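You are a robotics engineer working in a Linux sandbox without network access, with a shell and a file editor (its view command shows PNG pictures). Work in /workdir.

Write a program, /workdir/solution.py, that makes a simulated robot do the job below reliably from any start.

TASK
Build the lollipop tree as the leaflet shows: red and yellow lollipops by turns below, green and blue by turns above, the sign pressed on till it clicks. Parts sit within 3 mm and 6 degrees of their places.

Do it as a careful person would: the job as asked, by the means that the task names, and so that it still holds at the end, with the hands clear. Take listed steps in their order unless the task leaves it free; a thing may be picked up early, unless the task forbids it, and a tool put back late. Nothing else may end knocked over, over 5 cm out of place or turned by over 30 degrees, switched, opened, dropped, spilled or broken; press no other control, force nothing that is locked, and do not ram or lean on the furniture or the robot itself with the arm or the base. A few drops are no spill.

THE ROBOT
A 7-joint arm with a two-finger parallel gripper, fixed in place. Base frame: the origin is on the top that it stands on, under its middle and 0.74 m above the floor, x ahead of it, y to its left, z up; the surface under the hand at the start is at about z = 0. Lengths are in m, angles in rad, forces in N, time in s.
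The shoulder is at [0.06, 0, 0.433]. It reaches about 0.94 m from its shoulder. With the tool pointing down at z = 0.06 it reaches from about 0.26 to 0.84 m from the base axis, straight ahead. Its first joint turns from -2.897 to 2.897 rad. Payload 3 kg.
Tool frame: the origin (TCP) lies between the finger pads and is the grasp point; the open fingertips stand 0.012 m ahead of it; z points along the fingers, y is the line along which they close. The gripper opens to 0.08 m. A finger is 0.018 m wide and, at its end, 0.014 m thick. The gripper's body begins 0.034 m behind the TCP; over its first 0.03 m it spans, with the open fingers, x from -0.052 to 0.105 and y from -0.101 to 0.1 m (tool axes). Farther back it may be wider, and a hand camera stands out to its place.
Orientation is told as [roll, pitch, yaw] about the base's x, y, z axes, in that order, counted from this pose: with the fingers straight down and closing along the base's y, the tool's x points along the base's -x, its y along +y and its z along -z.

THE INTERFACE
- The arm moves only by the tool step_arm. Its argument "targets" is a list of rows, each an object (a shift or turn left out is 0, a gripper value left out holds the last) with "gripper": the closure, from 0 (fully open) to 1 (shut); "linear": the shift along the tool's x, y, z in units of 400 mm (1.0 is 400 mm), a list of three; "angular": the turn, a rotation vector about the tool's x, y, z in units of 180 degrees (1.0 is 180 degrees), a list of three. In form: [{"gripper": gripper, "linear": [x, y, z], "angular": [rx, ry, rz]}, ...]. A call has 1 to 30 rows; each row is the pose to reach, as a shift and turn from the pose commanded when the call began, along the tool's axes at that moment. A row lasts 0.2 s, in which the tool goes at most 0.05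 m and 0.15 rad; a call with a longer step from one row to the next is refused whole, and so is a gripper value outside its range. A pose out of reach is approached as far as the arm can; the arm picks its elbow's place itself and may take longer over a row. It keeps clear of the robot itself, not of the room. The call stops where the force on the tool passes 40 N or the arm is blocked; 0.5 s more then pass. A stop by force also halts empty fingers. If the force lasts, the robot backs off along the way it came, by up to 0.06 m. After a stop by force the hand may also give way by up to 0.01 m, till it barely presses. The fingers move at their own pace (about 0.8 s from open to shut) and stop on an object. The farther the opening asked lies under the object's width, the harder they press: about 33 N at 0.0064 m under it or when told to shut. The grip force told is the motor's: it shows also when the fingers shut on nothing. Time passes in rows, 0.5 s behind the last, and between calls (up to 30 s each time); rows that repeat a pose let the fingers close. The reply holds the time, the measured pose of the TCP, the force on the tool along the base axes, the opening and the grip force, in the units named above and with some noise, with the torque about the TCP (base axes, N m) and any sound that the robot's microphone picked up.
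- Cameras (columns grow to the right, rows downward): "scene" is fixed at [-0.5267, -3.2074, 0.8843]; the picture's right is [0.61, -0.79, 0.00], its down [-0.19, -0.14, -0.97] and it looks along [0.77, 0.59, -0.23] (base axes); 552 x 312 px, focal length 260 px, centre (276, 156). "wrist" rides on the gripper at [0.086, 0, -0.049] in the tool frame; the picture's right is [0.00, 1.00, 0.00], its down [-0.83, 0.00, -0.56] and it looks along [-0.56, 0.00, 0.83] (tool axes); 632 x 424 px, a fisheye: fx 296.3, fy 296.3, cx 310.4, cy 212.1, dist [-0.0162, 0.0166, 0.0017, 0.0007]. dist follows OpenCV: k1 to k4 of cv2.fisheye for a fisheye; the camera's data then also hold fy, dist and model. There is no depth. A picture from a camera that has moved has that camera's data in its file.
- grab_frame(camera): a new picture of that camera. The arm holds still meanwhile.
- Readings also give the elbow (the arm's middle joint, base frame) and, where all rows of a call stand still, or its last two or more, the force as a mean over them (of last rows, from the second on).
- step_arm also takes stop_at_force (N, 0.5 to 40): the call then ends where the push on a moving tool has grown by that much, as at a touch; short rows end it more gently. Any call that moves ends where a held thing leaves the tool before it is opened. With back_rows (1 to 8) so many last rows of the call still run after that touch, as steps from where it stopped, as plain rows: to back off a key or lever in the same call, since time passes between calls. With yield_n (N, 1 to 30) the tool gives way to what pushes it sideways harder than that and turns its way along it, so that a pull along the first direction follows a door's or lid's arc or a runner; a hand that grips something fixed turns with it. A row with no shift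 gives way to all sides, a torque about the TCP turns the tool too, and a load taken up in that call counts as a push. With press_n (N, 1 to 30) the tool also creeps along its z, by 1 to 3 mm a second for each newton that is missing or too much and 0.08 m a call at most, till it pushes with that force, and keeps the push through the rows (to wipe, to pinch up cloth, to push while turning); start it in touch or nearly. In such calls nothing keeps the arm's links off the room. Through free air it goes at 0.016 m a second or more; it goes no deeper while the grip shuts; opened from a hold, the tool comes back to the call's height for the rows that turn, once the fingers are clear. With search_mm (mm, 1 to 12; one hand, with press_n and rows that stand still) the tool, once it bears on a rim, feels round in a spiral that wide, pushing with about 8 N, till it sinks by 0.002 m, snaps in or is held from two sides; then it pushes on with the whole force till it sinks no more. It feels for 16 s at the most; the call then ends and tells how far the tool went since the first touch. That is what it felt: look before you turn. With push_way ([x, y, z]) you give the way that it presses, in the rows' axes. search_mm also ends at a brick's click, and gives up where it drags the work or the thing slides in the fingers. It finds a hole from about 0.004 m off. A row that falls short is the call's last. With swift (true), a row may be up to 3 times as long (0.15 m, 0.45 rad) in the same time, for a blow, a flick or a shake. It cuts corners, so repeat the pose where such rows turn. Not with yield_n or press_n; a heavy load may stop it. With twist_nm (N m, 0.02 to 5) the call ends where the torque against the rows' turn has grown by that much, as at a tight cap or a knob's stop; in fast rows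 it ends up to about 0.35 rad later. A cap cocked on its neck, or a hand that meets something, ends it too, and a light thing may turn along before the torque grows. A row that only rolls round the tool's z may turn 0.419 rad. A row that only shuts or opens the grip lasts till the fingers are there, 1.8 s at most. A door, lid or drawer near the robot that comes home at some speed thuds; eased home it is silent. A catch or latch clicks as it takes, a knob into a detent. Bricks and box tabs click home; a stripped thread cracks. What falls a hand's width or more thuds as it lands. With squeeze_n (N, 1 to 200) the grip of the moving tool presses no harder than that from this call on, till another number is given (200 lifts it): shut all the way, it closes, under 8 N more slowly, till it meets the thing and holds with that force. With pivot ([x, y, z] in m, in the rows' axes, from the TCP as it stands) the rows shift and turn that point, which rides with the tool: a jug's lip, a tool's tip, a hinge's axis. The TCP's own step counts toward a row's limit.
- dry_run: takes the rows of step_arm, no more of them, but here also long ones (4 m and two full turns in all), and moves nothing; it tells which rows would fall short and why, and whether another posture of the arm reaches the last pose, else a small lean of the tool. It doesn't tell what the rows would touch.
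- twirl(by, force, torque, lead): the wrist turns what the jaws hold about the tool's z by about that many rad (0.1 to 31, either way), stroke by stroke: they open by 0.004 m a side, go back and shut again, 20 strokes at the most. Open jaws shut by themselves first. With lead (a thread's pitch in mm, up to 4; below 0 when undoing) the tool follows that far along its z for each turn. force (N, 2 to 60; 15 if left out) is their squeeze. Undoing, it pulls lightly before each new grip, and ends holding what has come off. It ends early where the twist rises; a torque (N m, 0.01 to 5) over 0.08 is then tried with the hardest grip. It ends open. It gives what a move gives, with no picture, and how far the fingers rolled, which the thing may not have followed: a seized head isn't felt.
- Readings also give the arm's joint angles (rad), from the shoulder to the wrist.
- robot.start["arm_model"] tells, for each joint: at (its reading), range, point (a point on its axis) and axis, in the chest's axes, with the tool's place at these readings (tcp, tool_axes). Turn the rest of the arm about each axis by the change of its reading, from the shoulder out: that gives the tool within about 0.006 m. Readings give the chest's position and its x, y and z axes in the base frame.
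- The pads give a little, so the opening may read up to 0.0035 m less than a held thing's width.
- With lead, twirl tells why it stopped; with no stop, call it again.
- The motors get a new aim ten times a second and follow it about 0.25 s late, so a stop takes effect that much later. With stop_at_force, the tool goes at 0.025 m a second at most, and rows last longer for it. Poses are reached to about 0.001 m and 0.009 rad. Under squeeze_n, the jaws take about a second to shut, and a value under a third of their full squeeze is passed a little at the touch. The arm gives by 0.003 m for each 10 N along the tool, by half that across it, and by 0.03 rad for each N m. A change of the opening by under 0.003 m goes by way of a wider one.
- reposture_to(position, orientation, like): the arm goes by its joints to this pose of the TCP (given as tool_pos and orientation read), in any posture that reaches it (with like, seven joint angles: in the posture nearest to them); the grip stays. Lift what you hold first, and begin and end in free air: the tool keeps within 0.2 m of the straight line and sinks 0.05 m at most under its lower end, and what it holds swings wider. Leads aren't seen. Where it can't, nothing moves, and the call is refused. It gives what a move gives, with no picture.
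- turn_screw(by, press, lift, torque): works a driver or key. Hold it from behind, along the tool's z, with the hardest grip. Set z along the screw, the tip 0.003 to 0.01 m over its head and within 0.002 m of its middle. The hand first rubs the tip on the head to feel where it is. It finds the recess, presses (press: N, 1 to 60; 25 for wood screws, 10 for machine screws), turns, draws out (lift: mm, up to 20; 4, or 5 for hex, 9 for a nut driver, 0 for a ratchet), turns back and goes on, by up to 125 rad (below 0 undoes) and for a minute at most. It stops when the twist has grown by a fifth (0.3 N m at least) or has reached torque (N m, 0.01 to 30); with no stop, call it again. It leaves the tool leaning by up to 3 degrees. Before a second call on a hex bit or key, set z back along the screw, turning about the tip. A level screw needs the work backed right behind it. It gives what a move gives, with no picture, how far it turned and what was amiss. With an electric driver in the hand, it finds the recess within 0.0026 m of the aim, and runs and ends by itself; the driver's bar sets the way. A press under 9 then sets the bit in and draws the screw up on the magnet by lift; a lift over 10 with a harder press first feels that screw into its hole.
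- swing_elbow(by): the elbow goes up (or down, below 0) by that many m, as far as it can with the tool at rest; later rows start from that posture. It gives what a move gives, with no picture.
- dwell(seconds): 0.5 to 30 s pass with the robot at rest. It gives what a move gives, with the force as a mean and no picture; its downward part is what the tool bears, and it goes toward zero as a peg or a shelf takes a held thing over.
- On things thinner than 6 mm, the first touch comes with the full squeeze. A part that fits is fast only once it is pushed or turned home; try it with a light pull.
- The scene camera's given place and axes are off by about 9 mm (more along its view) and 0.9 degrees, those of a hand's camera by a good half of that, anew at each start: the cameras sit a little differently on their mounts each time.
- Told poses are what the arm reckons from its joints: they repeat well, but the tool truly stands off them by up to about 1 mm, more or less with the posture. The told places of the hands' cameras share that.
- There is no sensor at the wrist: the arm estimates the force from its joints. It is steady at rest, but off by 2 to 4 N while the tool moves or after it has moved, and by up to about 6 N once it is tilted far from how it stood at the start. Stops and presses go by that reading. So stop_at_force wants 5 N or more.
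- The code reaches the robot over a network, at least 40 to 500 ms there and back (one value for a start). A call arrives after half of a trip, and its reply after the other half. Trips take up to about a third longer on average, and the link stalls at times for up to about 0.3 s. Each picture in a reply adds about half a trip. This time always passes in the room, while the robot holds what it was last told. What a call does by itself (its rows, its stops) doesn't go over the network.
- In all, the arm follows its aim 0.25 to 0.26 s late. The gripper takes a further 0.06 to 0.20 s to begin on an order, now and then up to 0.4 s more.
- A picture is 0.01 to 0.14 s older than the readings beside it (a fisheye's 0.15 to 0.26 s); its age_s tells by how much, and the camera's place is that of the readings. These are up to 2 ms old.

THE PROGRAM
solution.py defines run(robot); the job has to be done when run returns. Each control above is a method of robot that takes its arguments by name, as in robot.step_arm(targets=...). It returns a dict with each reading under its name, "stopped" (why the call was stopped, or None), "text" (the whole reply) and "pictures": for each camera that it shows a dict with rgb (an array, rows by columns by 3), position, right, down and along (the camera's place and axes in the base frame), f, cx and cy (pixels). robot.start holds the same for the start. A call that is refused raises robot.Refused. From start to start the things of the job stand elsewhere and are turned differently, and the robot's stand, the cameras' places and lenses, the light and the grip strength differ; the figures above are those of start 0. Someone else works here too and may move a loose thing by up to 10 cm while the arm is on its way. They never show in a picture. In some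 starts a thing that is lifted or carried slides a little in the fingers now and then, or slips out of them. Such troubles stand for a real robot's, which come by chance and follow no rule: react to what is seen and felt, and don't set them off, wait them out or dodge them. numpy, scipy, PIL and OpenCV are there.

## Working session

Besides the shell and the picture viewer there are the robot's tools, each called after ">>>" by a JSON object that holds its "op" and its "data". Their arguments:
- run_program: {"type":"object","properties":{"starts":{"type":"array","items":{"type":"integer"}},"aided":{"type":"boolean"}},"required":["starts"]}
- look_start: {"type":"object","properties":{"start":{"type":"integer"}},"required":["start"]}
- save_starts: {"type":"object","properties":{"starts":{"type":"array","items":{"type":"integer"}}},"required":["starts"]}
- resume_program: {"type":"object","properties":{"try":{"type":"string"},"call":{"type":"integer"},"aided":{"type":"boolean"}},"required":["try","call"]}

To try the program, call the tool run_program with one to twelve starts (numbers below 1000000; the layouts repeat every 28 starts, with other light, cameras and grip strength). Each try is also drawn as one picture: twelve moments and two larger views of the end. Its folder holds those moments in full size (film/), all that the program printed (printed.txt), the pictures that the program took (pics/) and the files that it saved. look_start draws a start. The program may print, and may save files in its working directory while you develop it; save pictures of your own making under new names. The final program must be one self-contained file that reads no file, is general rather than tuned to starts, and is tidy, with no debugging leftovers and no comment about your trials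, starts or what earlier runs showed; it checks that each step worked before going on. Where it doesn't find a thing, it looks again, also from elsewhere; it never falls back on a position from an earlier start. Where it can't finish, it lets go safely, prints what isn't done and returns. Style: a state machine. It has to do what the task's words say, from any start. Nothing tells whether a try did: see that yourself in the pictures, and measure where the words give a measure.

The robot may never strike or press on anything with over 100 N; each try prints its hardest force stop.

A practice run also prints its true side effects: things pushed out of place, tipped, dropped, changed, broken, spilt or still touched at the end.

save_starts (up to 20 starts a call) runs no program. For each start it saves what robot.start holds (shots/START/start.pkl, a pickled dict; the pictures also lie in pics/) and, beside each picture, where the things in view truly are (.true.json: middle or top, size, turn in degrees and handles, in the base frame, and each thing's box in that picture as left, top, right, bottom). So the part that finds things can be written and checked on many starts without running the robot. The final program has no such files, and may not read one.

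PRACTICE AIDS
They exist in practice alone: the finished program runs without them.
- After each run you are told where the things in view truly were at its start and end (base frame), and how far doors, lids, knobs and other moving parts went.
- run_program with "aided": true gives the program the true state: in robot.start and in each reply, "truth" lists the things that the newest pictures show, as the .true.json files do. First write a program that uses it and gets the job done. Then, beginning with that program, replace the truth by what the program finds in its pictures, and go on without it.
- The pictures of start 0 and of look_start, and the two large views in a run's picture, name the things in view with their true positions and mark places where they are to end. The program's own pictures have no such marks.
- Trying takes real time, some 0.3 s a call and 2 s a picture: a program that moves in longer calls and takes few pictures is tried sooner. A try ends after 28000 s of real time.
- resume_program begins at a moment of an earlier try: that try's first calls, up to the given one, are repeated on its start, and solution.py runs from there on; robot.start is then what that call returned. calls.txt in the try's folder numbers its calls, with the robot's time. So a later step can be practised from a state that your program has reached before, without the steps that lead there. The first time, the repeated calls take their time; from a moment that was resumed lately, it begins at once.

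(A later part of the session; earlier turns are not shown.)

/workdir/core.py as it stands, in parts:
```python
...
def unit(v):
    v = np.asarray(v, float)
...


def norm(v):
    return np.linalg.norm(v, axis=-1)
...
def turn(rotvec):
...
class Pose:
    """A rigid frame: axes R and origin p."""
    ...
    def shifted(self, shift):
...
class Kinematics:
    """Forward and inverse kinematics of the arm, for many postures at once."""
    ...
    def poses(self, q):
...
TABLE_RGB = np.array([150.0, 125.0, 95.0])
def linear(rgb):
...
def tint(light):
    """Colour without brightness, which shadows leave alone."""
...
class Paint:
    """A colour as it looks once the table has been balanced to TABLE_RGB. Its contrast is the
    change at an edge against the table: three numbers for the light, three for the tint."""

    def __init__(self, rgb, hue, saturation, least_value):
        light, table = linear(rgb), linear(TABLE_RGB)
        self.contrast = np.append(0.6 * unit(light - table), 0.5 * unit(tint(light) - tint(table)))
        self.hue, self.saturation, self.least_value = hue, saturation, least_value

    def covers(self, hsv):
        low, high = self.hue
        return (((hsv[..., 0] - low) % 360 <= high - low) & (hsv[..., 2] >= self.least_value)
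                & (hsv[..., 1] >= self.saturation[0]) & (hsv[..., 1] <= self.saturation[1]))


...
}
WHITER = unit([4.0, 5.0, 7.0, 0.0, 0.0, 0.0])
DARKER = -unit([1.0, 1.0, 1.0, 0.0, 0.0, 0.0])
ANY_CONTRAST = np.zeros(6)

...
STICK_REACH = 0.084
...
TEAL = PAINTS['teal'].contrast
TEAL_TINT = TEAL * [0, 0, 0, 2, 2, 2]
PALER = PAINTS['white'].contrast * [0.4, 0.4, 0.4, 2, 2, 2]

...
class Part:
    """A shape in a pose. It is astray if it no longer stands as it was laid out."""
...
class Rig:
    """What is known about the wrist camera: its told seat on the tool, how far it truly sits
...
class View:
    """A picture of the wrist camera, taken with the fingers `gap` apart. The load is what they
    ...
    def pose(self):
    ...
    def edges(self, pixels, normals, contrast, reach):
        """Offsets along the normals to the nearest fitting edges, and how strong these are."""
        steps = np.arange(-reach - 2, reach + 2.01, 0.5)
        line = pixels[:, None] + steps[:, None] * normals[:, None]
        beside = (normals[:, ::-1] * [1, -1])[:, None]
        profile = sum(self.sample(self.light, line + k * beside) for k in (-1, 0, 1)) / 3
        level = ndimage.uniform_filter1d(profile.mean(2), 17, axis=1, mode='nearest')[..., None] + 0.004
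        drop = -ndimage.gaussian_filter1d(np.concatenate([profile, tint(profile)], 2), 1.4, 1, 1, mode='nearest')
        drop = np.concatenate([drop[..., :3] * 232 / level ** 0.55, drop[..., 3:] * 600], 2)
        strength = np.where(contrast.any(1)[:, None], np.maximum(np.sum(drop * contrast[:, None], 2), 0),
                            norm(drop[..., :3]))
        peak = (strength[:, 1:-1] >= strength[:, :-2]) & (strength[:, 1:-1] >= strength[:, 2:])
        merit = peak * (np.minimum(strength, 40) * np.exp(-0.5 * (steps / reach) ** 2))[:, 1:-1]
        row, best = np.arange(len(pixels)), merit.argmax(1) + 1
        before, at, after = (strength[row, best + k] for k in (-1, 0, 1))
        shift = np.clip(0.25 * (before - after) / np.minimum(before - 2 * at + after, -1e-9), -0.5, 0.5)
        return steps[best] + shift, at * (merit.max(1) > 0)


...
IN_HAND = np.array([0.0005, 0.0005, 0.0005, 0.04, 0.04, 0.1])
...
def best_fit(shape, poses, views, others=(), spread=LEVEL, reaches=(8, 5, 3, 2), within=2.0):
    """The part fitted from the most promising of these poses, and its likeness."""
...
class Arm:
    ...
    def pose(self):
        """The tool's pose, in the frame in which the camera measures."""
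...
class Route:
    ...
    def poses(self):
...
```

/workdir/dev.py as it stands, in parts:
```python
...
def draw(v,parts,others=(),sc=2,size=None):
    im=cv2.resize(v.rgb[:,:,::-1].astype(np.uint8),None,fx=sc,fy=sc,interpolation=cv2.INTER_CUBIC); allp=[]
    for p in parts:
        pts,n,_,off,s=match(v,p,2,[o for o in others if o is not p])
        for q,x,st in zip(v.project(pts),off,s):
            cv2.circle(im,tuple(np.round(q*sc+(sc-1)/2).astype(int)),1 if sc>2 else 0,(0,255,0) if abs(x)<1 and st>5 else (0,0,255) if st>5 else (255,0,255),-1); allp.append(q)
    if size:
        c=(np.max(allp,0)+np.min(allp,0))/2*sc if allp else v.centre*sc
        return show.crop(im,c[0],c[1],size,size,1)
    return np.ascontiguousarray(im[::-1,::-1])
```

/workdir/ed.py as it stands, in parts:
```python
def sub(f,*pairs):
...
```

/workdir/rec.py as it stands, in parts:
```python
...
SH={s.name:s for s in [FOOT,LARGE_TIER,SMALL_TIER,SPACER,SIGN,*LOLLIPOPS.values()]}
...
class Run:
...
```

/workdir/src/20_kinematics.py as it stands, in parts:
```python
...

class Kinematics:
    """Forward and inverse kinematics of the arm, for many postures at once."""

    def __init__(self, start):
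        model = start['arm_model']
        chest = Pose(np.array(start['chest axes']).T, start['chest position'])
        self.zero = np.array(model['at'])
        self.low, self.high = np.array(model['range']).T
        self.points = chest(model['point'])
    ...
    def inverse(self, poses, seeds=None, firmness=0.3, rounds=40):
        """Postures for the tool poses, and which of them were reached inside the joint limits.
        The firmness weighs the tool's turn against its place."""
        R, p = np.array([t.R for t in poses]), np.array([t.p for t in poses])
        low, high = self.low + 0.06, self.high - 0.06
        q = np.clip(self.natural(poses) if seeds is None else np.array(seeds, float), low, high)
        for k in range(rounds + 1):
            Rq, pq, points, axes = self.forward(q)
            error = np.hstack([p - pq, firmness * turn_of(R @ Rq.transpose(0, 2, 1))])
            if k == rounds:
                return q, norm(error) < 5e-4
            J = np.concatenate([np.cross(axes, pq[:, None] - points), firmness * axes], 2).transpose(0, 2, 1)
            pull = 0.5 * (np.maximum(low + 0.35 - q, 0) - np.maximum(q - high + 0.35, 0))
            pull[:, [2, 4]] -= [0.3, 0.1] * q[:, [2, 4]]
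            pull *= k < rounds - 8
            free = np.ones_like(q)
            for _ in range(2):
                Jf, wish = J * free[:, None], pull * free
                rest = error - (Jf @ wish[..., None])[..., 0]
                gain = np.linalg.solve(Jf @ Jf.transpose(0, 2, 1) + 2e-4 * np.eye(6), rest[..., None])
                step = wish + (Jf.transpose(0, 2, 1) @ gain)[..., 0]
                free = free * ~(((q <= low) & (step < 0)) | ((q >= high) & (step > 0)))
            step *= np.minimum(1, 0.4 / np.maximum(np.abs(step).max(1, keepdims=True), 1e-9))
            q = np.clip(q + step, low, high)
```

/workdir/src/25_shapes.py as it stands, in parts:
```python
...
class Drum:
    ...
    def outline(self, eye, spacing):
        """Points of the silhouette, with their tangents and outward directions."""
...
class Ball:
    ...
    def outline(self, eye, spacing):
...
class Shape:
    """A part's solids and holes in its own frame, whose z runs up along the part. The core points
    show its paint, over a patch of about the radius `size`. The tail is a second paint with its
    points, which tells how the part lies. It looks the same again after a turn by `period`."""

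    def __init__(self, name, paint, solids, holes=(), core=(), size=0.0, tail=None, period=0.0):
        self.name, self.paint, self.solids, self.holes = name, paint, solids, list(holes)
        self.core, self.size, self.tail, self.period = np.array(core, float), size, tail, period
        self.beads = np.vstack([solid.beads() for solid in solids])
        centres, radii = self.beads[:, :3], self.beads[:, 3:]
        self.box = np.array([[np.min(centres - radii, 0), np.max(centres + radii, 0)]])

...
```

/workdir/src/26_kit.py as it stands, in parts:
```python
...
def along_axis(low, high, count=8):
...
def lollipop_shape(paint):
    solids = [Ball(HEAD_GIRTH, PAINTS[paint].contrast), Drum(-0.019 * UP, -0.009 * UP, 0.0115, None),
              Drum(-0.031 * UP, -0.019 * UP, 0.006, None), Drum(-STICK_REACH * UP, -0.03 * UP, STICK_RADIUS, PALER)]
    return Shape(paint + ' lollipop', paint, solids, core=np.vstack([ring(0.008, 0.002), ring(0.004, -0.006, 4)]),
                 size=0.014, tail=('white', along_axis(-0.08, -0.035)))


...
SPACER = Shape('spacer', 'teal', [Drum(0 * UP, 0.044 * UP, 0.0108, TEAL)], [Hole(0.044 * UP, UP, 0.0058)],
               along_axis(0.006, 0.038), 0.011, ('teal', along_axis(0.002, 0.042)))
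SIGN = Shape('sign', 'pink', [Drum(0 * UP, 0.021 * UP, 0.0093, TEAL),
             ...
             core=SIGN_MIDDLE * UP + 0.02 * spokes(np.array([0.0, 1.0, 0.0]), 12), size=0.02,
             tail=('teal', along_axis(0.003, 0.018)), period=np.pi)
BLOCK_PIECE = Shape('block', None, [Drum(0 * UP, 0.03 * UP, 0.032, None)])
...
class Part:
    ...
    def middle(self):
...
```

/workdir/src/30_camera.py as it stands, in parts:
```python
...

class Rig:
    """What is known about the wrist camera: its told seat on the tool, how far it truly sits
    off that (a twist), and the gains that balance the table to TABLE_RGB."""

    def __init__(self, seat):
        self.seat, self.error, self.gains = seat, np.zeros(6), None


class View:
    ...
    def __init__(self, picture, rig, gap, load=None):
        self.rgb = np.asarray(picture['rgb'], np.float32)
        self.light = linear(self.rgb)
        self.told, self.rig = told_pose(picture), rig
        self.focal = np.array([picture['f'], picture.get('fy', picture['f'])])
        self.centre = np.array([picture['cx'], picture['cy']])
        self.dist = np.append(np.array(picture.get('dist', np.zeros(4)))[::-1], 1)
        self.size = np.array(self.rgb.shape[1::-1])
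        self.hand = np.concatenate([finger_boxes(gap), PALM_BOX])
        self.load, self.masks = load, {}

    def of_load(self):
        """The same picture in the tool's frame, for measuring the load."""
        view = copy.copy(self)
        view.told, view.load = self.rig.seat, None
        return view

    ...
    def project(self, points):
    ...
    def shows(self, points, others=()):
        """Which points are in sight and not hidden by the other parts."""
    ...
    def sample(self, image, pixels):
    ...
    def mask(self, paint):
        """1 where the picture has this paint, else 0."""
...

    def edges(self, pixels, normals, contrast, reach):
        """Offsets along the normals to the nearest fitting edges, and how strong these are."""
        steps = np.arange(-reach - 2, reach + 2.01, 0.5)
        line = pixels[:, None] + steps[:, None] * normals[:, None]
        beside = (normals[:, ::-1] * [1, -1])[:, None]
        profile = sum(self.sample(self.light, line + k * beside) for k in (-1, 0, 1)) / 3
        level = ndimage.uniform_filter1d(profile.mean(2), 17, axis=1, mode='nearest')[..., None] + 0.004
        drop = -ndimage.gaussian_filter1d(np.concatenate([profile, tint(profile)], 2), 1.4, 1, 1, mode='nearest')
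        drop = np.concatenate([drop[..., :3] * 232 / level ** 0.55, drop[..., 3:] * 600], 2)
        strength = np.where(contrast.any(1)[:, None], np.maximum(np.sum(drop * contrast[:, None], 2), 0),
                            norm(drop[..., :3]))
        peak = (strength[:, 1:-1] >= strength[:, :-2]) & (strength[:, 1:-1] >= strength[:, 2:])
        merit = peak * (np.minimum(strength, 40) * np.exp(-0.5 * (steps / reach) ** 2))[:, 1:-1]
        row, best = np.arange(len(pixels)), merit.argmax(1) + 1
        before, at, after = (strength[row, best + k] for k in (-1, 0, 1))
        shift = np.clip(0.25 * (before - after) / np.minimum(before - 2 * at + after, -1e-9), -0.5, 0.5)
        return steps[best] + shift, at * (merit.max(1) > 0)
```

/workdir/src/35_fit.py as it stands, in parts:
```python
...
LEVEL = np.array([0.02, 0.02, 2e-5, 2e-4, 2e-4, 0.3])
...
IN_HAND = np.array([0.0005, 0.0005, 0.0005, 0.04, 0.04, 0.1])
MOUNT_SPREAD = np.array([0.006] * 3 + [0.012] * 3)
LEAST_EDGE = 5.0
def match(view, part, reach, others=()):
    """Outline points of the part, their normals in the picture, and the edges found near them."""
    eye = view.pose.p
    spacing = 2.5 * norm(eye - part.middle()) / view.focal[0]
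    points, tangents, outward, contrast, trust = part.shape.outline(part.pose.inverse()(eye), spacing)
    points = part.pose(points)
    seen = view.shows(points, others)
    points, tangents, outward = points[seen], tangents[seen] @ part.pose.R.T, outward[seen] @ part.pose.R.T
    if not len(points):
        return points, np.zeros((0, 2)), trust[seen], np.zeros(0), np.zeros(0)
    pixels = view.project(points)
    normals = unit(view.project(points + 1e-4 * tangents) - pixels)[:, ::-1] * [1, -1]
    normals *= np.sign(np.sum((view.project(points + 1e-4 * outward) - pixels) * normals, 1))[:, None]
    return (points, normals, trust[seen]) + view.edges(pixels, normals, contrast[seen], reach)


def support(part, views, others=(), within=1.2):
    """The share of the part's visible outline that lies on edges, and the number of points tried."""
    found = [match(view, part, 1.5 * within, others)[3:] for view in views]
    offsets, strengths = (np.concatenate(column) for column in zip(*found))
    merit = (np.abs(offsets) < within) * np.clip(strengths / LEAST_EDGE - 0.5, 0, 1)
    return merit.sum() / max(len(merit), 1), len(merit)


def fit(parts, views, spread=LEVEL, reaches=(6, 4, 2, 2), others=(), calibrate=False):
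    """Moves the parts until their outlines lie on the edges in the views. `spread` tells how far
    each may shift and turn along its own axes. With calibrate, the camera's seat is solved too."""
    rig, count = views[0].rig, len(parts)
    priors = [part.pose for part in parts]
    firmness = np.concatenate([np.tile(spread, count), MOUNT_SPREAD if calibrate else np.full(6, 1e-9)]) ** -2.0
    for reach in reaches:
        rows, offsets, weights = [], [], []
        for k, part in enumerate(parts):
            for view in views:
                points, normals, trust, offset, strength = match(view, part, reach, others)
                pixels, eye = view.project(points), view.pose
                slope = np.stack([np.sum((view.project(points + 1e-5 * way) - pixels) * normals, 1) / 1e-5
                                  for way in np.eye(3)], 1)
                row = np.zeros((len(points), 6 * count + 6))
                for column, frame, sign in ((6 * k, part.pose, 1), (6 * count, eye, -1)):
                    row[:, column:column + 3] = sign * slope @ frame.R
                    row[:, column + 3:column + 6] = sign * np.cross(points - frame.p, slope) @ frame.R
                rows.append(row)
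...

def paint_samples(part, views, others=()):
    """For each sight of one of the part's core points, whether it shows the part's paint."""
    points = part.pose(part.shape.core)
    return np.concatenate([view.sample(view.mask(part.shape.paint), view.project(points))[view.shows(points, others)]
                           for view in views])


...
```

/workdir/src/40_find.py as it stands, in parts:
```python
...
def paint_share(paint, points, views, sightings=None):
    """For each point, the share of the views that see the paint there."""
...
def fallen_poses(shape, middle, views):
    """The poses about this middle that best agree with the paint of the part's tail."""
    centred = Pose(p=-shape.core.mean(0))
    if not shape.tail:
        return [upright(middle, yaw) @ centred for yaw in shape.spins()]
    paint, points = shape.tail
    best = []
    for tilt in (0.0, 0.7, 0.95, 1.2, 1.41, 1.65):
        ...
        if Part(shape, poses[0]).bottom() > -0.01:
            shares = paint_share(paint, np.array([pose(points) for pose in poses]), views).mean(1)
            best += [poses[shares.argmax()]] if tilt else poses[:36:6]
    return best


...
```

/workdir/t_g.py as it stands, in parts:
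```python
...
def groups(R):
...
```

```bash
cd /workdir; cp -r src tmp/src_020; python3 - <<'E'
from ed import sub
sub('src/25_shapes.py',
'''    """A colour as it looks once the table has been balanced to TABLE_RGB. Its contrast is the
    change at an edge against the table: three numbers for the light, three for the tint."""''',
'''    """A colour as it looks once the table has been balanced to TABLE_RGB. Its contrast is the
    change at an edge against the table: three numbers for the light, three for the tint, and
    one for how much a change of any other kind counts."""''',
"np.append(0.6 * unit(light - table), 0.5 * unit(tint(light) - tint(table)))","np.hstack([0.6 * unit(light - table), 0.5 * unit(tint(light) - tint(table)), 0])",
'''WHITER = unit([4.0, 5.0, 7.0, 0.0, 0.0, 0.0])
DARKER = -unit([1.0, 1.0, 1.0, 0.0, 0.0, 0.0])
ANY_CONTRAST = np.zeros(6)''',
'''WHITER = np.array([0.42, 0.53, 0.74, 0, 0, 0, 0.6])
DARKER = np.array([-0.58, -0.58, -0.58, 0, 0, 0, 0])
ANY_CONTRAST = np.array([0, 0, 0, 0, 0, 0, 1.0])''')
sub('src/26_kit.py',"TEAL * [0, 0, 0, 2, 2, 2]","TEAL * [0, 0, 0, 2, 2, 2, 0]","PAINTS['white'].contrast * [0.4, 0.4, 0.4, 2, 2, 2]","PAINTS['white'].contrast * [0.4, 0.4, 0.4, 2, 2, 2, 0] + 0.6 * ANY_CONTRAST")
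sub('src/30_camera.py','''        strength = np.where(contrast.any(1)[:, None], np.maximum(np.sum(drop * contrast[:, None], 2), 0),
                            norm(drop[..., :3]))''','''        strength = np.maximum(np.sum(drop * contrast[:, None, :6], 2), contrast[:, 6:] * norm(drop[..., :3]))''')
E
./build.sh
cat > t_gauge.py <<'E'
from rec import *
import core
def held():
    for tag,name,d,t,kind in pickle.load(open('tmp/held.pk','rb')):
        v=View.__new__(View); rig=Rig(Pose(*d['told'])); rig.error,rig.gains=d['err'],d['gains']
        v.rgb=d['rgb'].astype(np.float32); v.light=linear(v.rgb); v.told=rig.seat; v.rig=rig; v.focal,v.centre,v.dist,v.hand=d['focal'],d['centre'],d['dist'],d['hand']; v.size=np.array(v.rgb.shape[1::-1]); v.load=None; v.masks={}
        yield tag,Part(SH[name],Pose(*t)),v,kind
def tip(p): return p.pose([0,0,-STICK_REACH]) if 'lol' in p.shape.name else p.pose.p
def setc(w):
    for s in SH.values():
        for x in s.solids:
            if x.contrast is not None and x.contrast[6]<1 and (x.contrast is WHITER or x.contrast is PALER): x.contrast[6]=w
if __name__=='__main__':
    for tag,load,v,kind in held():
        if kind=='align' and 'lol' in load.shape.name: continue
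        row=f'{tag} {load.shape.name[:8]} {kind[:5]}'
        for w in (0,0.5,0.9):
            setc(w); f,s=best_fit(load.shape,[load.pose],[v],spread=IN_HAND); row+=f' | {s:.2f} {np.round((tip(f)-tip(load))*1000,1)}'
        print(row)
E
python3 t_gauge.py
```

```text
020s6:47 large ti first | 0.88 [ 0.  0. -0.] | 0.89 [ 0.  0. -0.] | 0.89 [ 0.  0. -0.]
020s6:51 large ti align | 0.77 [-0.   0.1 -0. ] | 0.90 [-0.   0.1  0. ] | 0.91 [-0.   0.1  0. ]
020s6:53 large ti align | 0.79 [-0.   0.1 -0. ] | 0.91 [-0.   0.1  0. ] | 0.91 [-0.  0.  0.]
020s6:55 large ti align | 0.77 [-0.   0.1 -0. ] | 0.90 [-0.   0.1  0. ] | 0.90 [-0.   0.1  0. ]
020s6:78 spacer first | 0.99 [0.4 0.3 0.1] | 0.99 [0.4 0.3 0.1] | 0.99 [0.4 0.3 0.1]
020s6:82 spacer align | 0.98 [ 0.7  0.4 -0.3] | 0.98 [ 0.7  0.4 -0.3] | 0.98 [ 0.7  0.4 -0.3]
020s6:84 spacer align | 0.99 [ 0.7  0.4 -0.4] | 0.99 [ 0.7  0.4 -0.4] | 0.99 [ 0.7  0.4 -0.4]
020s6:91 spacer gauge | 0.97 [0.7 0.3 0. ] | 0.97 [0.7 0.3 0. ] | 0.97 [0.7 0.3 0. ]
020s6:117 small ti first | 0.79 [ 0.4  0.3 -0.2] | 0.91 [-0.   0.5 -0.1] | 0.95 [-0.1  0.4 -0.1]
020s6:121 small ti align | 0.72 [ 1.3  0.4 -0.6] | 0.84 [ 1.   0.4 -0.4] | 0.84 [ 0.8  0.5 -0.4]
020s6:123 small ti align | 0.78 [ 0.8  0.5 -0.1] | 0.91 [ 0.7  0.4 -0.3] | 0.92 [ 0.6  0.4 -0.3]
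020s6:143 sign first | 0.99 [ 0.1 -0.5 -0.3] | 0.99 [ 0.1 -0.5 -0.3] | 0.99 [ 0.1 -0.5 -0.3]
020s6:146 sign align | 0.95 [ 0.5 -0.3 -0.5] | 0.95 [ 0.5 -0.3 -0.5] | 0.95 [ 0.5 -0.3 -0.5]
020s6:148 sign align | 0.97 [ 0.6 -0.4 -0.5] | 0.97 [ 0.6 -0.4 -0.5] | 0.97 [ 0.6 -0.4 -0.5]
020s6:168 yellow l first | 0.79 [-1.   0.5 -0.5] | 0.79 [-1.   0.5 -0.5] | 0.83 [-0.9  0.4 -0.5]
020s6:183 yellow l gauge | 0.82 [-1.   0.6 -0.5] | 0.82 [-1.   0.6 -0.5] | 0.82 [-1.   0.5 -0.5]
020s6:277 red loll first | 0.89 [ 0.7 -0.4 -0.2] | 0.90 [ 0.5 -0.5 -0.2] | 0.88 [ 0.5 -0.6 -0.2]
020s6:290 red loll gauge | 0.90 [ 0.4 -0.4 -0.2] | 0.89 [ 0.3 -0.6 -0.2] | 0.88 [ 0.2 -0.6 -0.2]
020s6:445 yellow l first | 0.89 [ 1.3 -0.4  0. ] | 0.89 [ 1.3 -0.4  0. ] | 0.87 [ 0.9 -0.5  0.1]
020s6:624 red loll first | 0.93 [1.1 0.7 0.3] | 0.94 [0.9 0.7 0.4] | 0.94 [0.5 0.6 0.5]
020s6:635 red loll gauge | 0.93 [0.9 0.8 0.2] | 0.93 [0.8 0.9 0.3] | 0.94 [0.3 0.7 0.4]
020s6:663 red loll first | 0.95 [-0.  -0.  -0.4] | 0.96 [-0.1 -0.1 -0.4] | 0.95 [-0.6 -0.2 -0.5]
020s6:672 red loll gauge | 0.96 [-0.1  0.  -0.5] | 0.96 [-0.2 -0.1 -0.5] | 0.95 [-0.6 -0.2 -0.5]
020s6:814 yellow l first | 0.87 [-1.2  0.   0.1] | 0.88 [-1.1 -0.   0.1] | 0.88 [-1.2 -0.1  0.1]
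020s6:827 yellow l gauge | 0.87 [-1.  -0.1  0.1] | 0.88 [-1.  -0.1  0.1] | 0.89 [-1.1 -0.1  0.1]
020s6:854 red loll first | 0.91 [-0.4  0.2 -0.4] | 0.91 [-0.4  0.2 -0.4] | 0.92 [-0.7  0.3 -0.4]
020s6:883 yellow l first | 0.92 [-1.6 -0.2  0.6] | 0.93 [-1.7 -0.3  0.7] | 0.93 [-1.7 -0.3  0.7]
020s6:896 yellow l gauge | 0.91 [-1.6 -0.3  0.6] | 0.93 [-1.7 -0.4  0.6] | 0.93 [-1.7 -0.4  0.6]
020s6:992 green lo first | 0.90 [0.8 0.1 0.3] | 0.85 [0.7 0.2 0.3] | 0.74 [0.8 0.3 0.2]
020s6:999 green lo gauge | 0.91 [ 0.4 -0.1  0.3] | 0.91 [0.5 0.  0.3] | 0.78 [0.9 0.3 0.2]
020s6:1123 blue lol first | 0.90 [-1.   0.1 -0.2] | 0.90 [-1.   0.1 -0.2] | 0.88 [-1.  -0.1 -0.2]
020s6:1133 blue lol gauge | 0.90 [-1.   0.1 -0.2] | 0.89 [-1.   0.1 -0.2] | 0.85 [-1.1 -0.  -0.2]
020s6:1165 blue lol first | 0.97 [-1.7 -0.3  0.6] | 0.97 [-1.7 -0.3  0.6] | 0.97 [-1.8 -0.3  0.6]
020s6:1192 green lo first | 0.61 [-0.2  0.5  0.3] | 0.79 [0.2 0.5 0.1] | 0.88 [ 0.4  0.6 -0.1]
020s6:1201 green lo gauge | 0.60 [-3.3  0.3  1.7] | 0.76 [0.5 0.6 0.1] | 0.86 [ 0.7  0.7 -0.1]
020s3:47 large ti first | 0.90 [-0.   0.2 -0.1] | 0.98 [-0.   0.2 -0.1] | 0.99 [ 0.   0.2 -0.1]
020s3:52 large ti align | 0.98 [ 0.   0.2 -0. ] | 0.99 [ 0.   0.2 -0. ] | 1.00 [ 0.   0.2 -0. ]
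020s3:54 large ti align | 0.95 [ 0.   0.2 -0. ] | 0.98 [ 0.   0.2 -0. ] | 1.00 [ 0.   0.2 -0. ]
020s3:75 spacer first | 0.86 [ 0.2 -0.3  0.6] | 0.86 [ 0.2 -0.3  0.6] | 0.86 [ 0.2 -0.3  0.6]
020s3:78 spacer align | 1.00 [ 0.7 -0.5 -0.2] | 1.00 [ 0.7 -0.5 -0.2] | 1.00 [ 0.7 -0.5 -0.2]
020s3:80 spacer align | 1.00 [ 0.4 -0.4 -0.1] | 1.00 [ 0.4 -0.4 -0.1] | 1.00 [ 0.4 -0.4 -0.1]
020s3:82 spacer align | 1.00 [ 0.4 -0.4 -0.1] | 1.00 [ 0.4 -0.4 -0.1] | 1.00 [ 0.4 -0.4 -0.1]
020s3:102 small ti first | 0.21 [-0.2  0.5 -0.1] | 0.27 [-0.   0.6 -0.1] | 0.28 [-0.   0.6 -0.1]
020s3:106 small ti align | 0.72 [1.  0.4 0.2] | 0.82 [ 0.8  0.5 -0. ] | 0.88 [ 0.6  0.7 -0.3]
020s3:111 small ti gauge | 0.21 [-0.1  0.5 -0.1] | 0.27 [ 0.   0.6 -0.1] | 0.28 [ 0.1  0.6 -0.1]
020s3:115 small ti align | 0.00 [ 0.2  0.7 -0.2] | 0.00 [ 0.3  0.7 -0.2] | 0.00 [ 0.3  0.7 -0.2]
020s3:150 sign first | 0.95 [ 1.4  0.3 -2.7] | 0.95 [ 1.4  0.3 -2.7] | 0.95 [ 1.4  0.3 -2.7]
020s3:153 sign align | 0.99 [ 1.2  0.4 -2.3] | 0.99 [ 1.2  0.4 -2.3] | 0.99 [ 1.2  0.4 -2.3]
020s3:155 sign align | 0.96 [ 1.5  0.4 -2.8] | 0.96 [ 1.5  0.4 -2.8] | 0.96 [ 1.5  0.4 -2.8]
020s3:175 yellow l first | 0.90 [-0.4 -0.1 -1. ] | 0.90 [-0.4 -0.1 -1. ] | 0.91 [-0.6 -0.2 -1. ]
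020s3:205 red loll first | 0.89 [-0.1  0.5 -0.2] | 0.88 [-0.2  0.4 -0.1] | 0.88 [-0.6  0.5 -0.2]
020s3:218 red loll gauge | 0.90 [-0.2  0.5 -0.2] | 0.91 [-0.4  0.5 -0.2] | 0.90 [-0.7  0.5 -0.2]
020s3:341 red loll first | 0.89 [-0.4 -0.3  0.8] | 0.78 [-0.4 -0.3  0.8] | 0.71 [-4.9  0.   4.3]
020s3:386 red loll first | 0.30 [ 3.2  1.2 -3.3] | 0.32 [ 3.2  1.3 -3.4] | 0.41 [ 3.2  1.1 -3.4]
020s3:470 red loll first | 0.70 [ 2.1 -0.  -2.9] | 0.83 [ 2.1 -0.1 -2.9] | 0.85 [ 2.1 -0.1 -2.8]
020s3:476 red loll gauge | 0.70 [ 2.6 -0.2 -3.7] | 0.82 [ 2.6 -0.2 -3.6] | 0.83 [ 0.1  0.5 -0.3]
019s3:47 large ti first | 0.89 [ 0.1 -0.4 -0.2] | 0.97 [ 0.1 -0.4 -0.2] | 0.99 [ 0.1 -0.4 -0.1]
019s3:52 large ti align | 0.87 [ 0.1 -0.4 -0.1] | 0.94 [ 0.1 -0.4 -0.1] | 0.96 [ 0.1 -0.4 -0.1]
019s3:54 large ti align | 0.89 [ 0.1 -0.4 -0.1] | 0.95 [ 0.1 -0.4 -0.1] | 0.97 [ 0.1 -0.4 -0.1]
019s3:75 spacer first | 0.97 [ 0.3  0.3 -0.7] | 0.97 [ 0.3  0.3 -0.7] | 0.97 [ 0.3  0.3 -0.7]
019s3:78 spacer align | 0.94 [0.2 0.2 0. ] | 0.94 [0.2 0.2 0. ] | 0.94 [0.2 0.2 0. ]
019s3:80 spacer align | 0.98 [0.1 0.3 0. ] | 0.98 [0.1 0.3 0. ] | 0.98 [0.1 0.3 0. ]
019s3:82 spacer align | 0.98 [0.1 0.3 0. ] | 0.98 [0.1 0.3 0. ] | 0.98 [0.1 0.3 0. ]
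019s6:47 large ti first | 0.87 [ 0.   0.6 -0. ] | 0.88 [ 0.   0.5 -0. ] | 0.89 [ 0.   0.5 -0. ]
019s6:51 large ti align | 0.78 [0.  0.6 0. ] | 0.89 [0.  0.6 0. ] | 0.90 [0.  0.6 0. ]
019s6:53 large ti align | 0.78 [0.  0.6 0. ] | 0.91 [0.  0.6 0. ] | 0.91 [0.  0.6 0. ]
019s6:74 spacer first | 1.00 [ 0.1  0.4 -0.2] | 1.00 [ 0.1  0.4 -0.2] | 1.00 [ 0.1  0.4 -0.2]
019s6:78 spacer align | 0.98 [ 0.3  0.6 -0.5] | 0.98 [ 0.3  0.6 -0.5] | 0.98 [ 0.3  0.6 -0.5]
019s6:80 spacer align | 0.99 [ 0.1  0.5 -0.3] | 0.99 [ 0.1  0.5 -0.3] | 0.99 [ 0.1  0.5 -0.3]
```

```bash
cd /workdir; python3 rec.py 020s3 3 1.3 130,0,380,424 337 341 466 470 487 487r
```

```text
(no output)
```

View /workdir/tmp/m1.png

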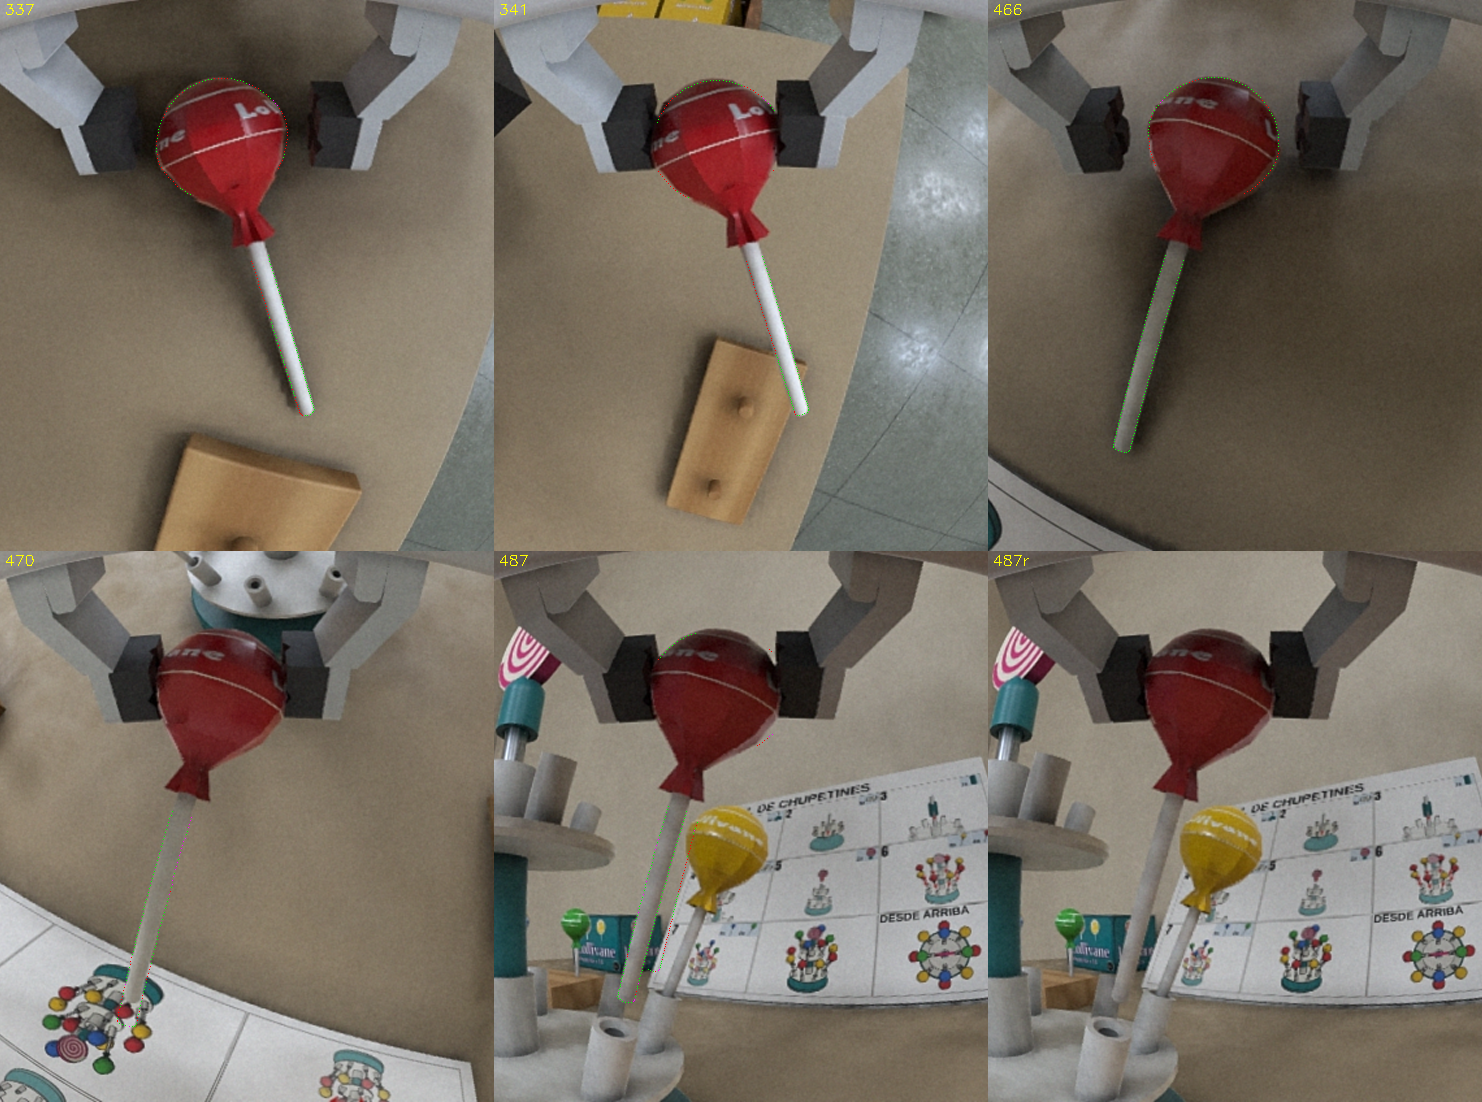

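```bash
cd /workdir; python3 - <<'E'
from rec import *
R=Run('020s3'); K=Kinematics(R.calls[0][2]); print(K.low,K.high)
for n in [469,470,471,472,473,477,478,479,540,541,542]:
    c=R.calls[n]; s=c[2]
    print(n,c[0],np.round(c[1].get('position',0),3),np.round(c[1].get('like',0),2), np.round(s['joint angles'],2) if isinstance(s,dict) and 'joint angles' in s else s if isinstance(s,str) else '')
a=np.array(R.calls[471][2]['joint angles']); b=np.array(R.calls[472][1]['like'])
print(np.array([p.p for p in K.poses(np.linspace(a,b,7))]))
E
```

```text
[-2.86 -1.73 -2.86  0.1  -2.86 -0.58 -3.65] [2.86 1.73 2.86 3.04 2.86 3.12 2.08]
469 step_arm 0 0 [-0.43  0.46 -0.17  2.28 -0.62  0.59 -1.15]
470 grab_frame 0 0 
471 reposture_to [ 0.45 -0.31  0.39] [-0.44 -0.04 -0.1   2.23 -0.45  1.1  -1.42] [-0.42 -0.04 -0.13  2.23 -0.45  1.11 -1.42]
472 reposture_to [ 0.47 -0.08  0.39] [ 0.36 -0.16 -0.05  2.75 -1.61  1.49 -3.59] it found no way there; nothing moved
473 step_arm 0 0 [-0.41 -0.08 -0.12  2.19 -0.44  1.18 -1.45]
477 reposture_to [ 0.45 -0.31  0.39] [-0.43 -0.04 -0.11  2.23 -0.45  1.1  -1.41] [-0.41 -0.04 -0.13  2.23 -0.46  1.1  -1.41]
478 reposture_to [ 0.47 -0.08  0.39] [ 0.17  0.04  0.08  2.35 -0.99  1.66 -3.59] [ 0.09  0.04  0.16  2.35 -0.99  1.67 -3.59]
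479 reposture_to [ 0.47 -0.08  0.19] [ 0.23  0.49 -0.03  2.29 -0.99  1.38 -3.45] [ 0.22  0.48 -0.02  2.29 -1.    1.39 -3.44]
540 reposture_to [ 0.45 -0.31  0.39] [-0.43 -0.04 -0.11  2.23 -0.45  1.11 -1.42] [-0.4  -0.04 -0.14  2.23 -0.45  1.11 -1.42]
541 reposture_to [ 0.49 -0.21  0.45] [-0.6  -0.35  0.39  2.58 -1.38  0.9  -2.5 ] [-0.6  -0.35  0.39  2.58 -1.38  0.9  -2.5 ]
542 reposture_to [ 0.46 -0.07  0.39] [-0.76 -0.65  0.89  2.94 -2.3   0.7  -3.59] it found no way there; nothing moved
[[ 0.45 -0.31  0.39]
 [ 0.45 -0.27  0.37]
 [ 0.44 -0.23  0.37]
 [ 0.44 -0.2   0.37]
 [ 0.45 -0.16  0.37]
 [ 0.46 -0.13  0.38]
 [ 0.47 -0.08  0.39]]
```

```bash
cd /workdir; python3 - <<'E'
from ed import sub
sub('src/20_kinematics.py',
"low, high = self.low + 0.06, self.high - 0.06","low, high = self.low + JOINT_MARGINS, self.high - JOINT_MARGINS",
"class Kinematics:","JOINT_MARGINS = np.array([0.1, 0.1, 0.1, 0.06, 0.1, 0.06, 0.15])\n\n\nclass Kinematics:")
sub('src/30_camera.py',
"        self.light = linear(self.rgb)\n","        self.lights = [linear(self.rgb)]\n",
'''    def of_load(self):
        """The same picture in the tool's frame, for measuring the load."""
        view = copy.copy(self)
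        view.told, view.load = self.rig.seat, None
''','''    def of_load(self, *earlier):
        """The same picture in the tool's frame, for measuring the load. With earlier pictures before
        other backgrounds, only the edges count that all of them share."""
        view = copy.copy(self)
        view.told, view.load = self.rig.seat, None
        view.lights = [other.lights[0] for other in (self, *earlier)]
''',
'''    def edges(self, pixels, normals, contrast, reach):
        """Offsets along the normals to the nearest fitting edges, and how strong these are."""
        steps = np.arange(-reach - 2, reach + 2.01, 0.5)
        line = pixels[:, None] + steps[:, None] * normals[:, None]
        beside = (normals[:, ::-1] * [1, -1])[:, None]
        profile = sum(self.sample(self.light, line + k * beside) for k in (-1, 0, 1)) / 3
        level = ndimage.uniform_filter1d(profile.mean(2), 17, axis=1, mode='nearest')[..., None] + 0.004
        drop = -ndimage.gaussian_filter1d(np.concatenate([profile, tint(profile)], 2), 1.4, 1, 1, mode='nearest')
        drop = np.concatenate([drop[..., :3] * 232 / level ** 0.55, drop[..., 3:] * 600], 2)
        strength = np.maximum(np.sum(drop * contrast[:, None, :6], 2), contrast[:, 6:] * norm(drop[..., :3]))
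''','''    def edges(self, pixels, normals, contrast, reach):
        """Offsets along the normals to the nearest fitting edges, and how strong these are."""
        steps = np.arange(-reach - 2, reach + 2.01, 0.5)
        line = pixels[:, None] + steps[:, None] * normals[:, None]
        beside = (normals[:, ::-1] * [1, -1])[:, None]
        profiles = [sum(self.sample(light, line + k * beside) for k in (-1, 0, 1)) / 3 for light in self.lights]
        strength = 1 / np.mean([1 / (edge_strength(profile, contrast) + 2) for profile in profiles], 0) - 2
''',
'''class Rig:''','''def edge_strength(profiles, contrast):
    """How strongly the light changes along each of the profiles, in the way that its contrast asks for."""
    level = ndimage.uniform_filter1d(profiles.mean(2), 17, axis=1, mode='nearest')[..., None] + 0.004
    drop = -ndimage.gaussian_filter1d(np.concatenate([profiles, tint(profiles)], 2), 1.4, 1, 1, mode='nearest')
    drop = np.concatenate([drop[..., :3] * 232 / level ** 0.55, drop[..., 3:] * 600], 2)
    return np.maximum(np.sum(drop * contrast[:, None, :6], 2), contrast[:, 6:] * norm(drop[..., :3]))


class Rig:''')
sub('src/25_shapes.py',"0, 0, 0, 0.6])","0, 0, 0, 0.5])",
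'''show its paint, over a patch of about the radius `size`. The tail is a second paint with its
    points, which tells how the part lies. It looks the same again after a turn by `period`."""''',
'''show its paint, over a patch of about the radius `size`. The marks are more paints, each with its
    points, which tell how the part lies. It looks the same again after a turn by `period`."""''',
"size=0.0, tail=None, period","size=0.0, marks=(), period",
"self.core, self.size, self.tail, self.period = np.array(core, float), size, tail, period","self.core, self.size, self.marks, self.period = np.array(core, float), size, marks, period")
sub('src/26_kit.py',"+ 0.6 * ANY_CONTRAST","+ 0.5 * ANY_CONTRAST",
"size=0.014, tail=('white', along_axis(-0.08, -0.035)))","size=0.014, marks=[(paint, along_axis(-0.029, -0.021, 4)), ('white', along_axis(-0.08, -0.035))])",
"0.011, ('teal', along_axis(0.002, 0.042)))","0.011, [('teal', along_axis(0.002, 0.042))])",
"tail=('teal', along_axis(0.003, 0.018))","marks=[('teal', along_axis(0.003, 0.018))]")
sub('src/40_find.py',
'''agree with the paint of the part's tail."""''','''agree with the part's marks."""''',
'''    if not shape.tail:''','''    if not shape.marks:''',
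'''    paint, points = shape.tail
''','',
'''            shares = paint_share(paint, np.array([pose(points) for pose in poses]), views).mean(1)
''','''            shares = np.prod([0.3 + paint_share(paint, np.array([pose(points) for pose in poses]), views).mean(1)
                              for paint, points in shape.marks], 0)
''')
s=open('src/35_fit.py').read()
s=s[:s.index('def paint_samples')]+'''def paint_samples(part, views, others=(), mark=None):
    """For each sight of a point of the part's core, or of this mark, whether it shows the right paint."""
    paint, points = mark or (part.shape.paint, part.shape.core)
    points = part.pose(points)
    return np.concatenate([view.sample(view.mask(paint), view.project(points))[view.shows(points, others)]
                           for view in views])


def painted(part, views, others=()):
    samples = paint_samples(part, views, others)
    return samples.sum() / max(len(samples), 1)


def likeness(part, views, others=(), within=1.2):
    """From 0 to 1: how well outline and colour bear out that the part is there. White, which is lost in
    a shadow, does not count."""
    share, tried = support(part, views, others, within)
    marks = [mark for mark in [(part.shape.paint, part.shape.core), *part.shape.marks] if mark[0] != 'white']
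    shares = [samples.mean() for samples in (paint_samples(part, views, others, mark) for mark in marks) if len(samples)]
    return share * min(tried / 20, 1) * min(shares + [0.4]) / 0.4


def evidence(part, views, others=(), within=1.2):
    """Ranks poses of one part: the more of its outline is borne out, and the less isn't, the better."""
    return (likeness(part, views, others, within) - 0.35) * support(part, views, others, within)[1]


def best_fit(shape, poses, views, others=(), spread=LEVEL, reaches=(8, 5, 3, 2), within=2.0):
    """The part fitted from the most promising of these poses, and its likeness."""
    parts = [Part(shape, pose) for pose in poses]
    for part in parts:
        fit([part], views, spread, reaches[:2], others)
    best = parts[0] if len(parts) == 1 else max(parts, key=lambda part: evidence(part, views, others, 1.5 * within))
    fit([best], views, spread, reaches[2:], others)
    return best, likeness(best, views, others, within)


def after_slide(load, view):
    """The load where it has slid to in the fingers, or else the load itself. The view is one of the load."""
    stayed, _ = best_fit(load.shape, [load.pose], [view], spread=SLIDING / 4)
    slid, _ = best_fit(load.shape, [load.pose.shifted(slide) for slide in SLIDES], [view], spread=SLIDING)
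    clear = evidence(slid, [view], within=2.0) > evidence(stayed, [view], within=2.0) + 3
    return slid if clear and norm(slid.pose.p - load.pose.p) > 0.002 else load


def after_pivot(load, view):
    """Like after_slide, for a turn about the line along which the fingers close."""
    hinge = Pose(p=np.clip(load.middle(), -0.007, 0.007))
    poses = [hinge @ Pose(turn([0, pivot, 0])) @ hinge.inverse() @ load.pose for pivot in PIVOTS]
    stayed, _ = best_fit(load.shape, [load.pose], [view], spread=IN_HAND)
    pivoted, _ = best_fit(load.shape, poses, [view], spread=IN_HAND)
    return pivoted if evidence(pivoted, [view], within=2.0) > evidence(stayed, [view], within=2.0) + 1 else load
'''
open('src/35_fit.py','w').write(s)
sub('src/35_fit.py',
"MOUNT_SPREAD =","""SLIDING = np.array([0.002, 0.002, 0.002, 1e-4, 1e-4, 1e-4])
SLIDES = 0.006 * np.array([(x, 0, z) for x in range(-2, 3) for z in range(5)])
PIVOTS = np.arange(-0.8, 0.81, 0.05)
MOUNT_SPREAD =""",
'''    """Outline points of the part, their normals in the picture, and the edges found near them."""''',
'''    """Outline points of the part, their normals in the picture, their trust, how much of the outline
    each stands for, and the offsets and strengths of the edges found near them."""''',
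"return points, np.zeros((0, 2)), trust[seen], np.zeros(0), np.zeros(0)","return (points, np.zeros((0, 2))) + (np.zeros(0),) * 4",
"    normals = unit(view.project(points + 1e-4 * tangents) - pixels)[:, ::-1] * [1, -1]\n",
"    along = view.project(points + spacing / 25 * tangents) - pixels\n    normals = unit(along)[:, ::-1] * [1, -1]\n",
"return (points, normals, trust[seen]) + view","return (points, normals, trust[seen], 10 * norm(along)) + view",
'''    """The share of the part's visible outline that lies on edges, and the number of points tried."""''','''    """The share of the part's visible outline that lies on edges, and the length of that outline."""''',
'''    offsets, strengths = (np.concatenate(column) for column in zip(*found))''','''    lengths, offsets, strengths = (np.concatenate(column) for column in zip(*found))''',
"return merit.sum() / max(len(merit), 1), len(merit)","return merit @ lengths / max(lengths.sum(), 1), lengths.sum()",
"points, normals, trust, offset, strength = match","points, normals, trust, _, offset, strength = match")
sub('dev.py',"pts,n,_,off,s=match","pts,n,_,_,off,s=match")
sub('t_gauge.py',"v.light=linear(v.rgb)","v.lights=[linear(v.rgb)]")
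E
./build.sh
cat > t_gauge2.py <<'E'
from t_gauge import *
import time
H=list(held()); groups=[]
for h in H:
    if h[3]=='first': groups.append([])
    groups[-1].append(h)
rng=np.random.default_rng(int(sys.argv[1]) if len(sys.argv)>1 else 0)
def mm(x): return f'{norm(x)*1000:4.1f}'
for g in groups:
    tag,load,v,_=g[0]
    if tag.startswith('019') or tag=='020s3:386': continue
    st=v.of_load(*[h[2] for h in g[1:2]])
    one,s1=best_fit(load.shape,[load.pose],[v],spread=IN_HAND); two,s2=best_fit(load.shape,[load.pose],[st],spread=IN_HAND)
    row=f'{tag:11}{load.shape.name[:8]:9} {s1:.2f}/{s2:.2f} {np.round((tip(one)-tip(load))*1000,1)} {np.round((tip(two)-tip(load))*1000,1)} false:'
    t=time.time(); row+=''.join('S' if after_slide(two,h[2]) is not two else '.' for h in g); dt=(time.time()-t)/len(g)
    row+=' miss:'
    for d in (0.003,0.008):
        moved=Part(load.shape,two.pose.shifted(-d*unit([rng.uniform(-.6,.6),0,1])))
        for h in g[:2]:
            f=after_slide(moved,h[2]); row+=' --' if f is moved else ' '+mm(f.pose.p-two.pose.p)
    row+=' wide:'
    for k in range(3):
        c=Pose(p=np.clip(two.middle(),-.007,.007)); moved=Part(load.shape,(c@Pose(turn([0,rng.uniform(-.4,.4)*(k>0),0]))@c.inverse()@two.pose).shifted(-0.006*(k!=1)*unit([rng.uniform(-.6,.6),0,1])))
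        f=moved
        for _ in range(2): f=after_pivot(after_slide(f,st),st)
        f,s=best_fit(load.shape,[f.pose],[st],spread=IN_HAND); row+=' '+mm(tip(f)-tip(two))
    print(row,f'{dt:.1f}s',flush=True)
E
python3 t_gauge2.py
```

```text
020s6:47   large ti  0.89/0.91 [ 0.  0. -0.] [ 0.  0. -0.] false:.... miss: -- --  0.0  0.0 wide:  0.0  0.0  0.0 1.2s
020s6:78   spacer    0.99/0.99 [0.4 0.3 0.1] [ 0.5  0.4 -0.2] false:.... miss: -- --  0.3  0.2 wide:  1.0  1.3  0.4 0.3s
020s6:117  small ti  0.90/0.91 [-0.   0.5 -0.1] [ 0.1  0.5 -0.1] false:... miss: -- --  0.0  0.6 wide:  0.0  0.0  0.0 0.7s
020s6:143  sign      0.99/0.98 [ 0.1 -0.5 -0.3] [ 0.3 -0.4 -0.4] false:... miss: -- --  0.2  0.1 wide:  1.0  0.0  0.1 0.4s
020s6:168  yellow l  0.74/0.78 [-1.   0.5 -0.5] [-1.1  0.1 -0.4] false:.... miss: --  0.6  2.4  0.5 wide:  0.1  0.1  0.0 0.4s
020s6:277  red loll  0.85/0.78 [ 0.5 -0.5 -0.2] [ 0.2 -0.4 -0.1] false:.... miss: -- --  0.6  0.7 wide:  0.1  0.1  9.6 0.4s
020s6:445  yellow l  0.82/0.80 [ 1.3 -0.4  0. ] [ 1.2 -0.6  0.1] false:.... miss: --  0.2  0.3  0.2 wide:  0.0  0.3  5.2 0.4s
020s6:624  red loll  0.90/0.90 [0.9 0.7 0.4] [0.7 0.7 0.3] false:.... miss:  0.7 --  0.3  1.0 wide:  0.1  0.1  0.6 0.4s
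020s6:663  red loll  0.93/0.90 [-0.1 -0.1 -0.4] [-0.6 -0.3 -0.3] false:.... miss:  1.0  0.2  0.6  0.6 wide:  0.0  4.9  1.2 0.3s
020s6:814  yellow l  0.81/0.65 [-1.1 -0.   0.1] [ 5.5  0.1 -1.3] false:..S. miss:  1.7  0.5  2.0  0.5 wide:  0.7  0.8  9.5 0.3s
020s6:854  red loll  0.85/0.84 [-0.4  0.2 -0.4] [-1.1  0.4 -0.2] false:.... miss:  1.1  2.2  1.1  0.9 wide:  1.3  0.6  1.4 0.3s
020s6:883  yellow l  0.90/0.67 [-1.7 -0.3  0.7] [ 3.3 -0.2 -1.8] false:.... miss:  1.8 13.8  2.3 14.6 wide:  4.7  0.3  8.1 0.4s
020s6:992  green lo  0.83/0.76 [0.7 0.2 0.3] [0.7 0.4 0.4] false:.... miss:  2.0  0.6  3.0  0.5 wide:  0.3  0.1  1.1 0.3s
020s6:1123 blue lol  0.83/0.80 [-1.   0.1 -0.2] [-0.7 -0.3  0.1] false:.... miss:  0.5  2.1  0.8  1.0 wide:  0.4  2.7  1.1 0.3s
020s6:1165 blue lol  0.96/0.97 [-1.7 -0.3  0.6] [-1.7 -0.4  0.6] false:... miss:  0.1 --  0.0  0.3 wide:  0.0  0.0  0.0 0.3s
020s6:1192 green lo  0.77/0.92 [0.2 0.5 0.1] [ 0.6  0.7 -0.6] false:.... miss:  0.3  0.4  0.3  0.4 wide:  0.1  1.2  1.9 0.3s
020s3:47   large ti  0.98/1.00 [-0.   0.2 -0.1] [ 0.   0.2 -0.1] false:... miss: -- --  0.0  0.0 wide:  0.0  9.4  0.0 1.0s
020s3:75   spacer    0.87/0.97 [ 0.2 -0.3  0.6] [ 0.7 -0.4 -0.6] false:.... miss: -- --  0.4  0.4 wide:  1.5  0.7  2.4 0.2s
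020s3:102  small ti  0.85/0.82 [-0.   0.6 -0.1] [ 0.2  0.7 -0.2] false:.... miss: -- --  0.2  0.2 wide:  0.0  0.0  0.0 0.6s
020s3:150  sign      0.96/0.99 [ 1.4  0.3 -2.7] [ 1.3  0.3 -2.5] false:... miss: -- --  0.3  0.1 wide:  0.4  0.1  0.1 0.3s
020s3:175  yellow l  0.84/0.84 [-0.4 -0.1 -1. ] [-0.8 -0.5 -0.9] false:... miss:  0.7 --  0.8  0.2 wide:  0.4  0.2  1.2 0.3s
020s3:205  red loll  0.81/0.80 [-0.2  0.4 -0.1] [-0.9  0.4 -0.2] false:.... miss: --  2.8  0.5  2.5 wide:  0.8  1.8  0.3 0.3s
020s3:341  red loll  0.76/0.76 [-0.4 -0.3  0.8] [-0.4 -0.3  0.8] false:S miss:  0.2  4.1 wide:  0.9  4.7 25.0 0.3s
020s3:470  red loll  0.82/0.80 [ 2.1 -0.1 -2.9] [ 2.3 -0.2 -3.3] false:...S miss:  4.2  3.4  2.9  3.4 wide:  3.2  5.8  3.9 0.3s
```

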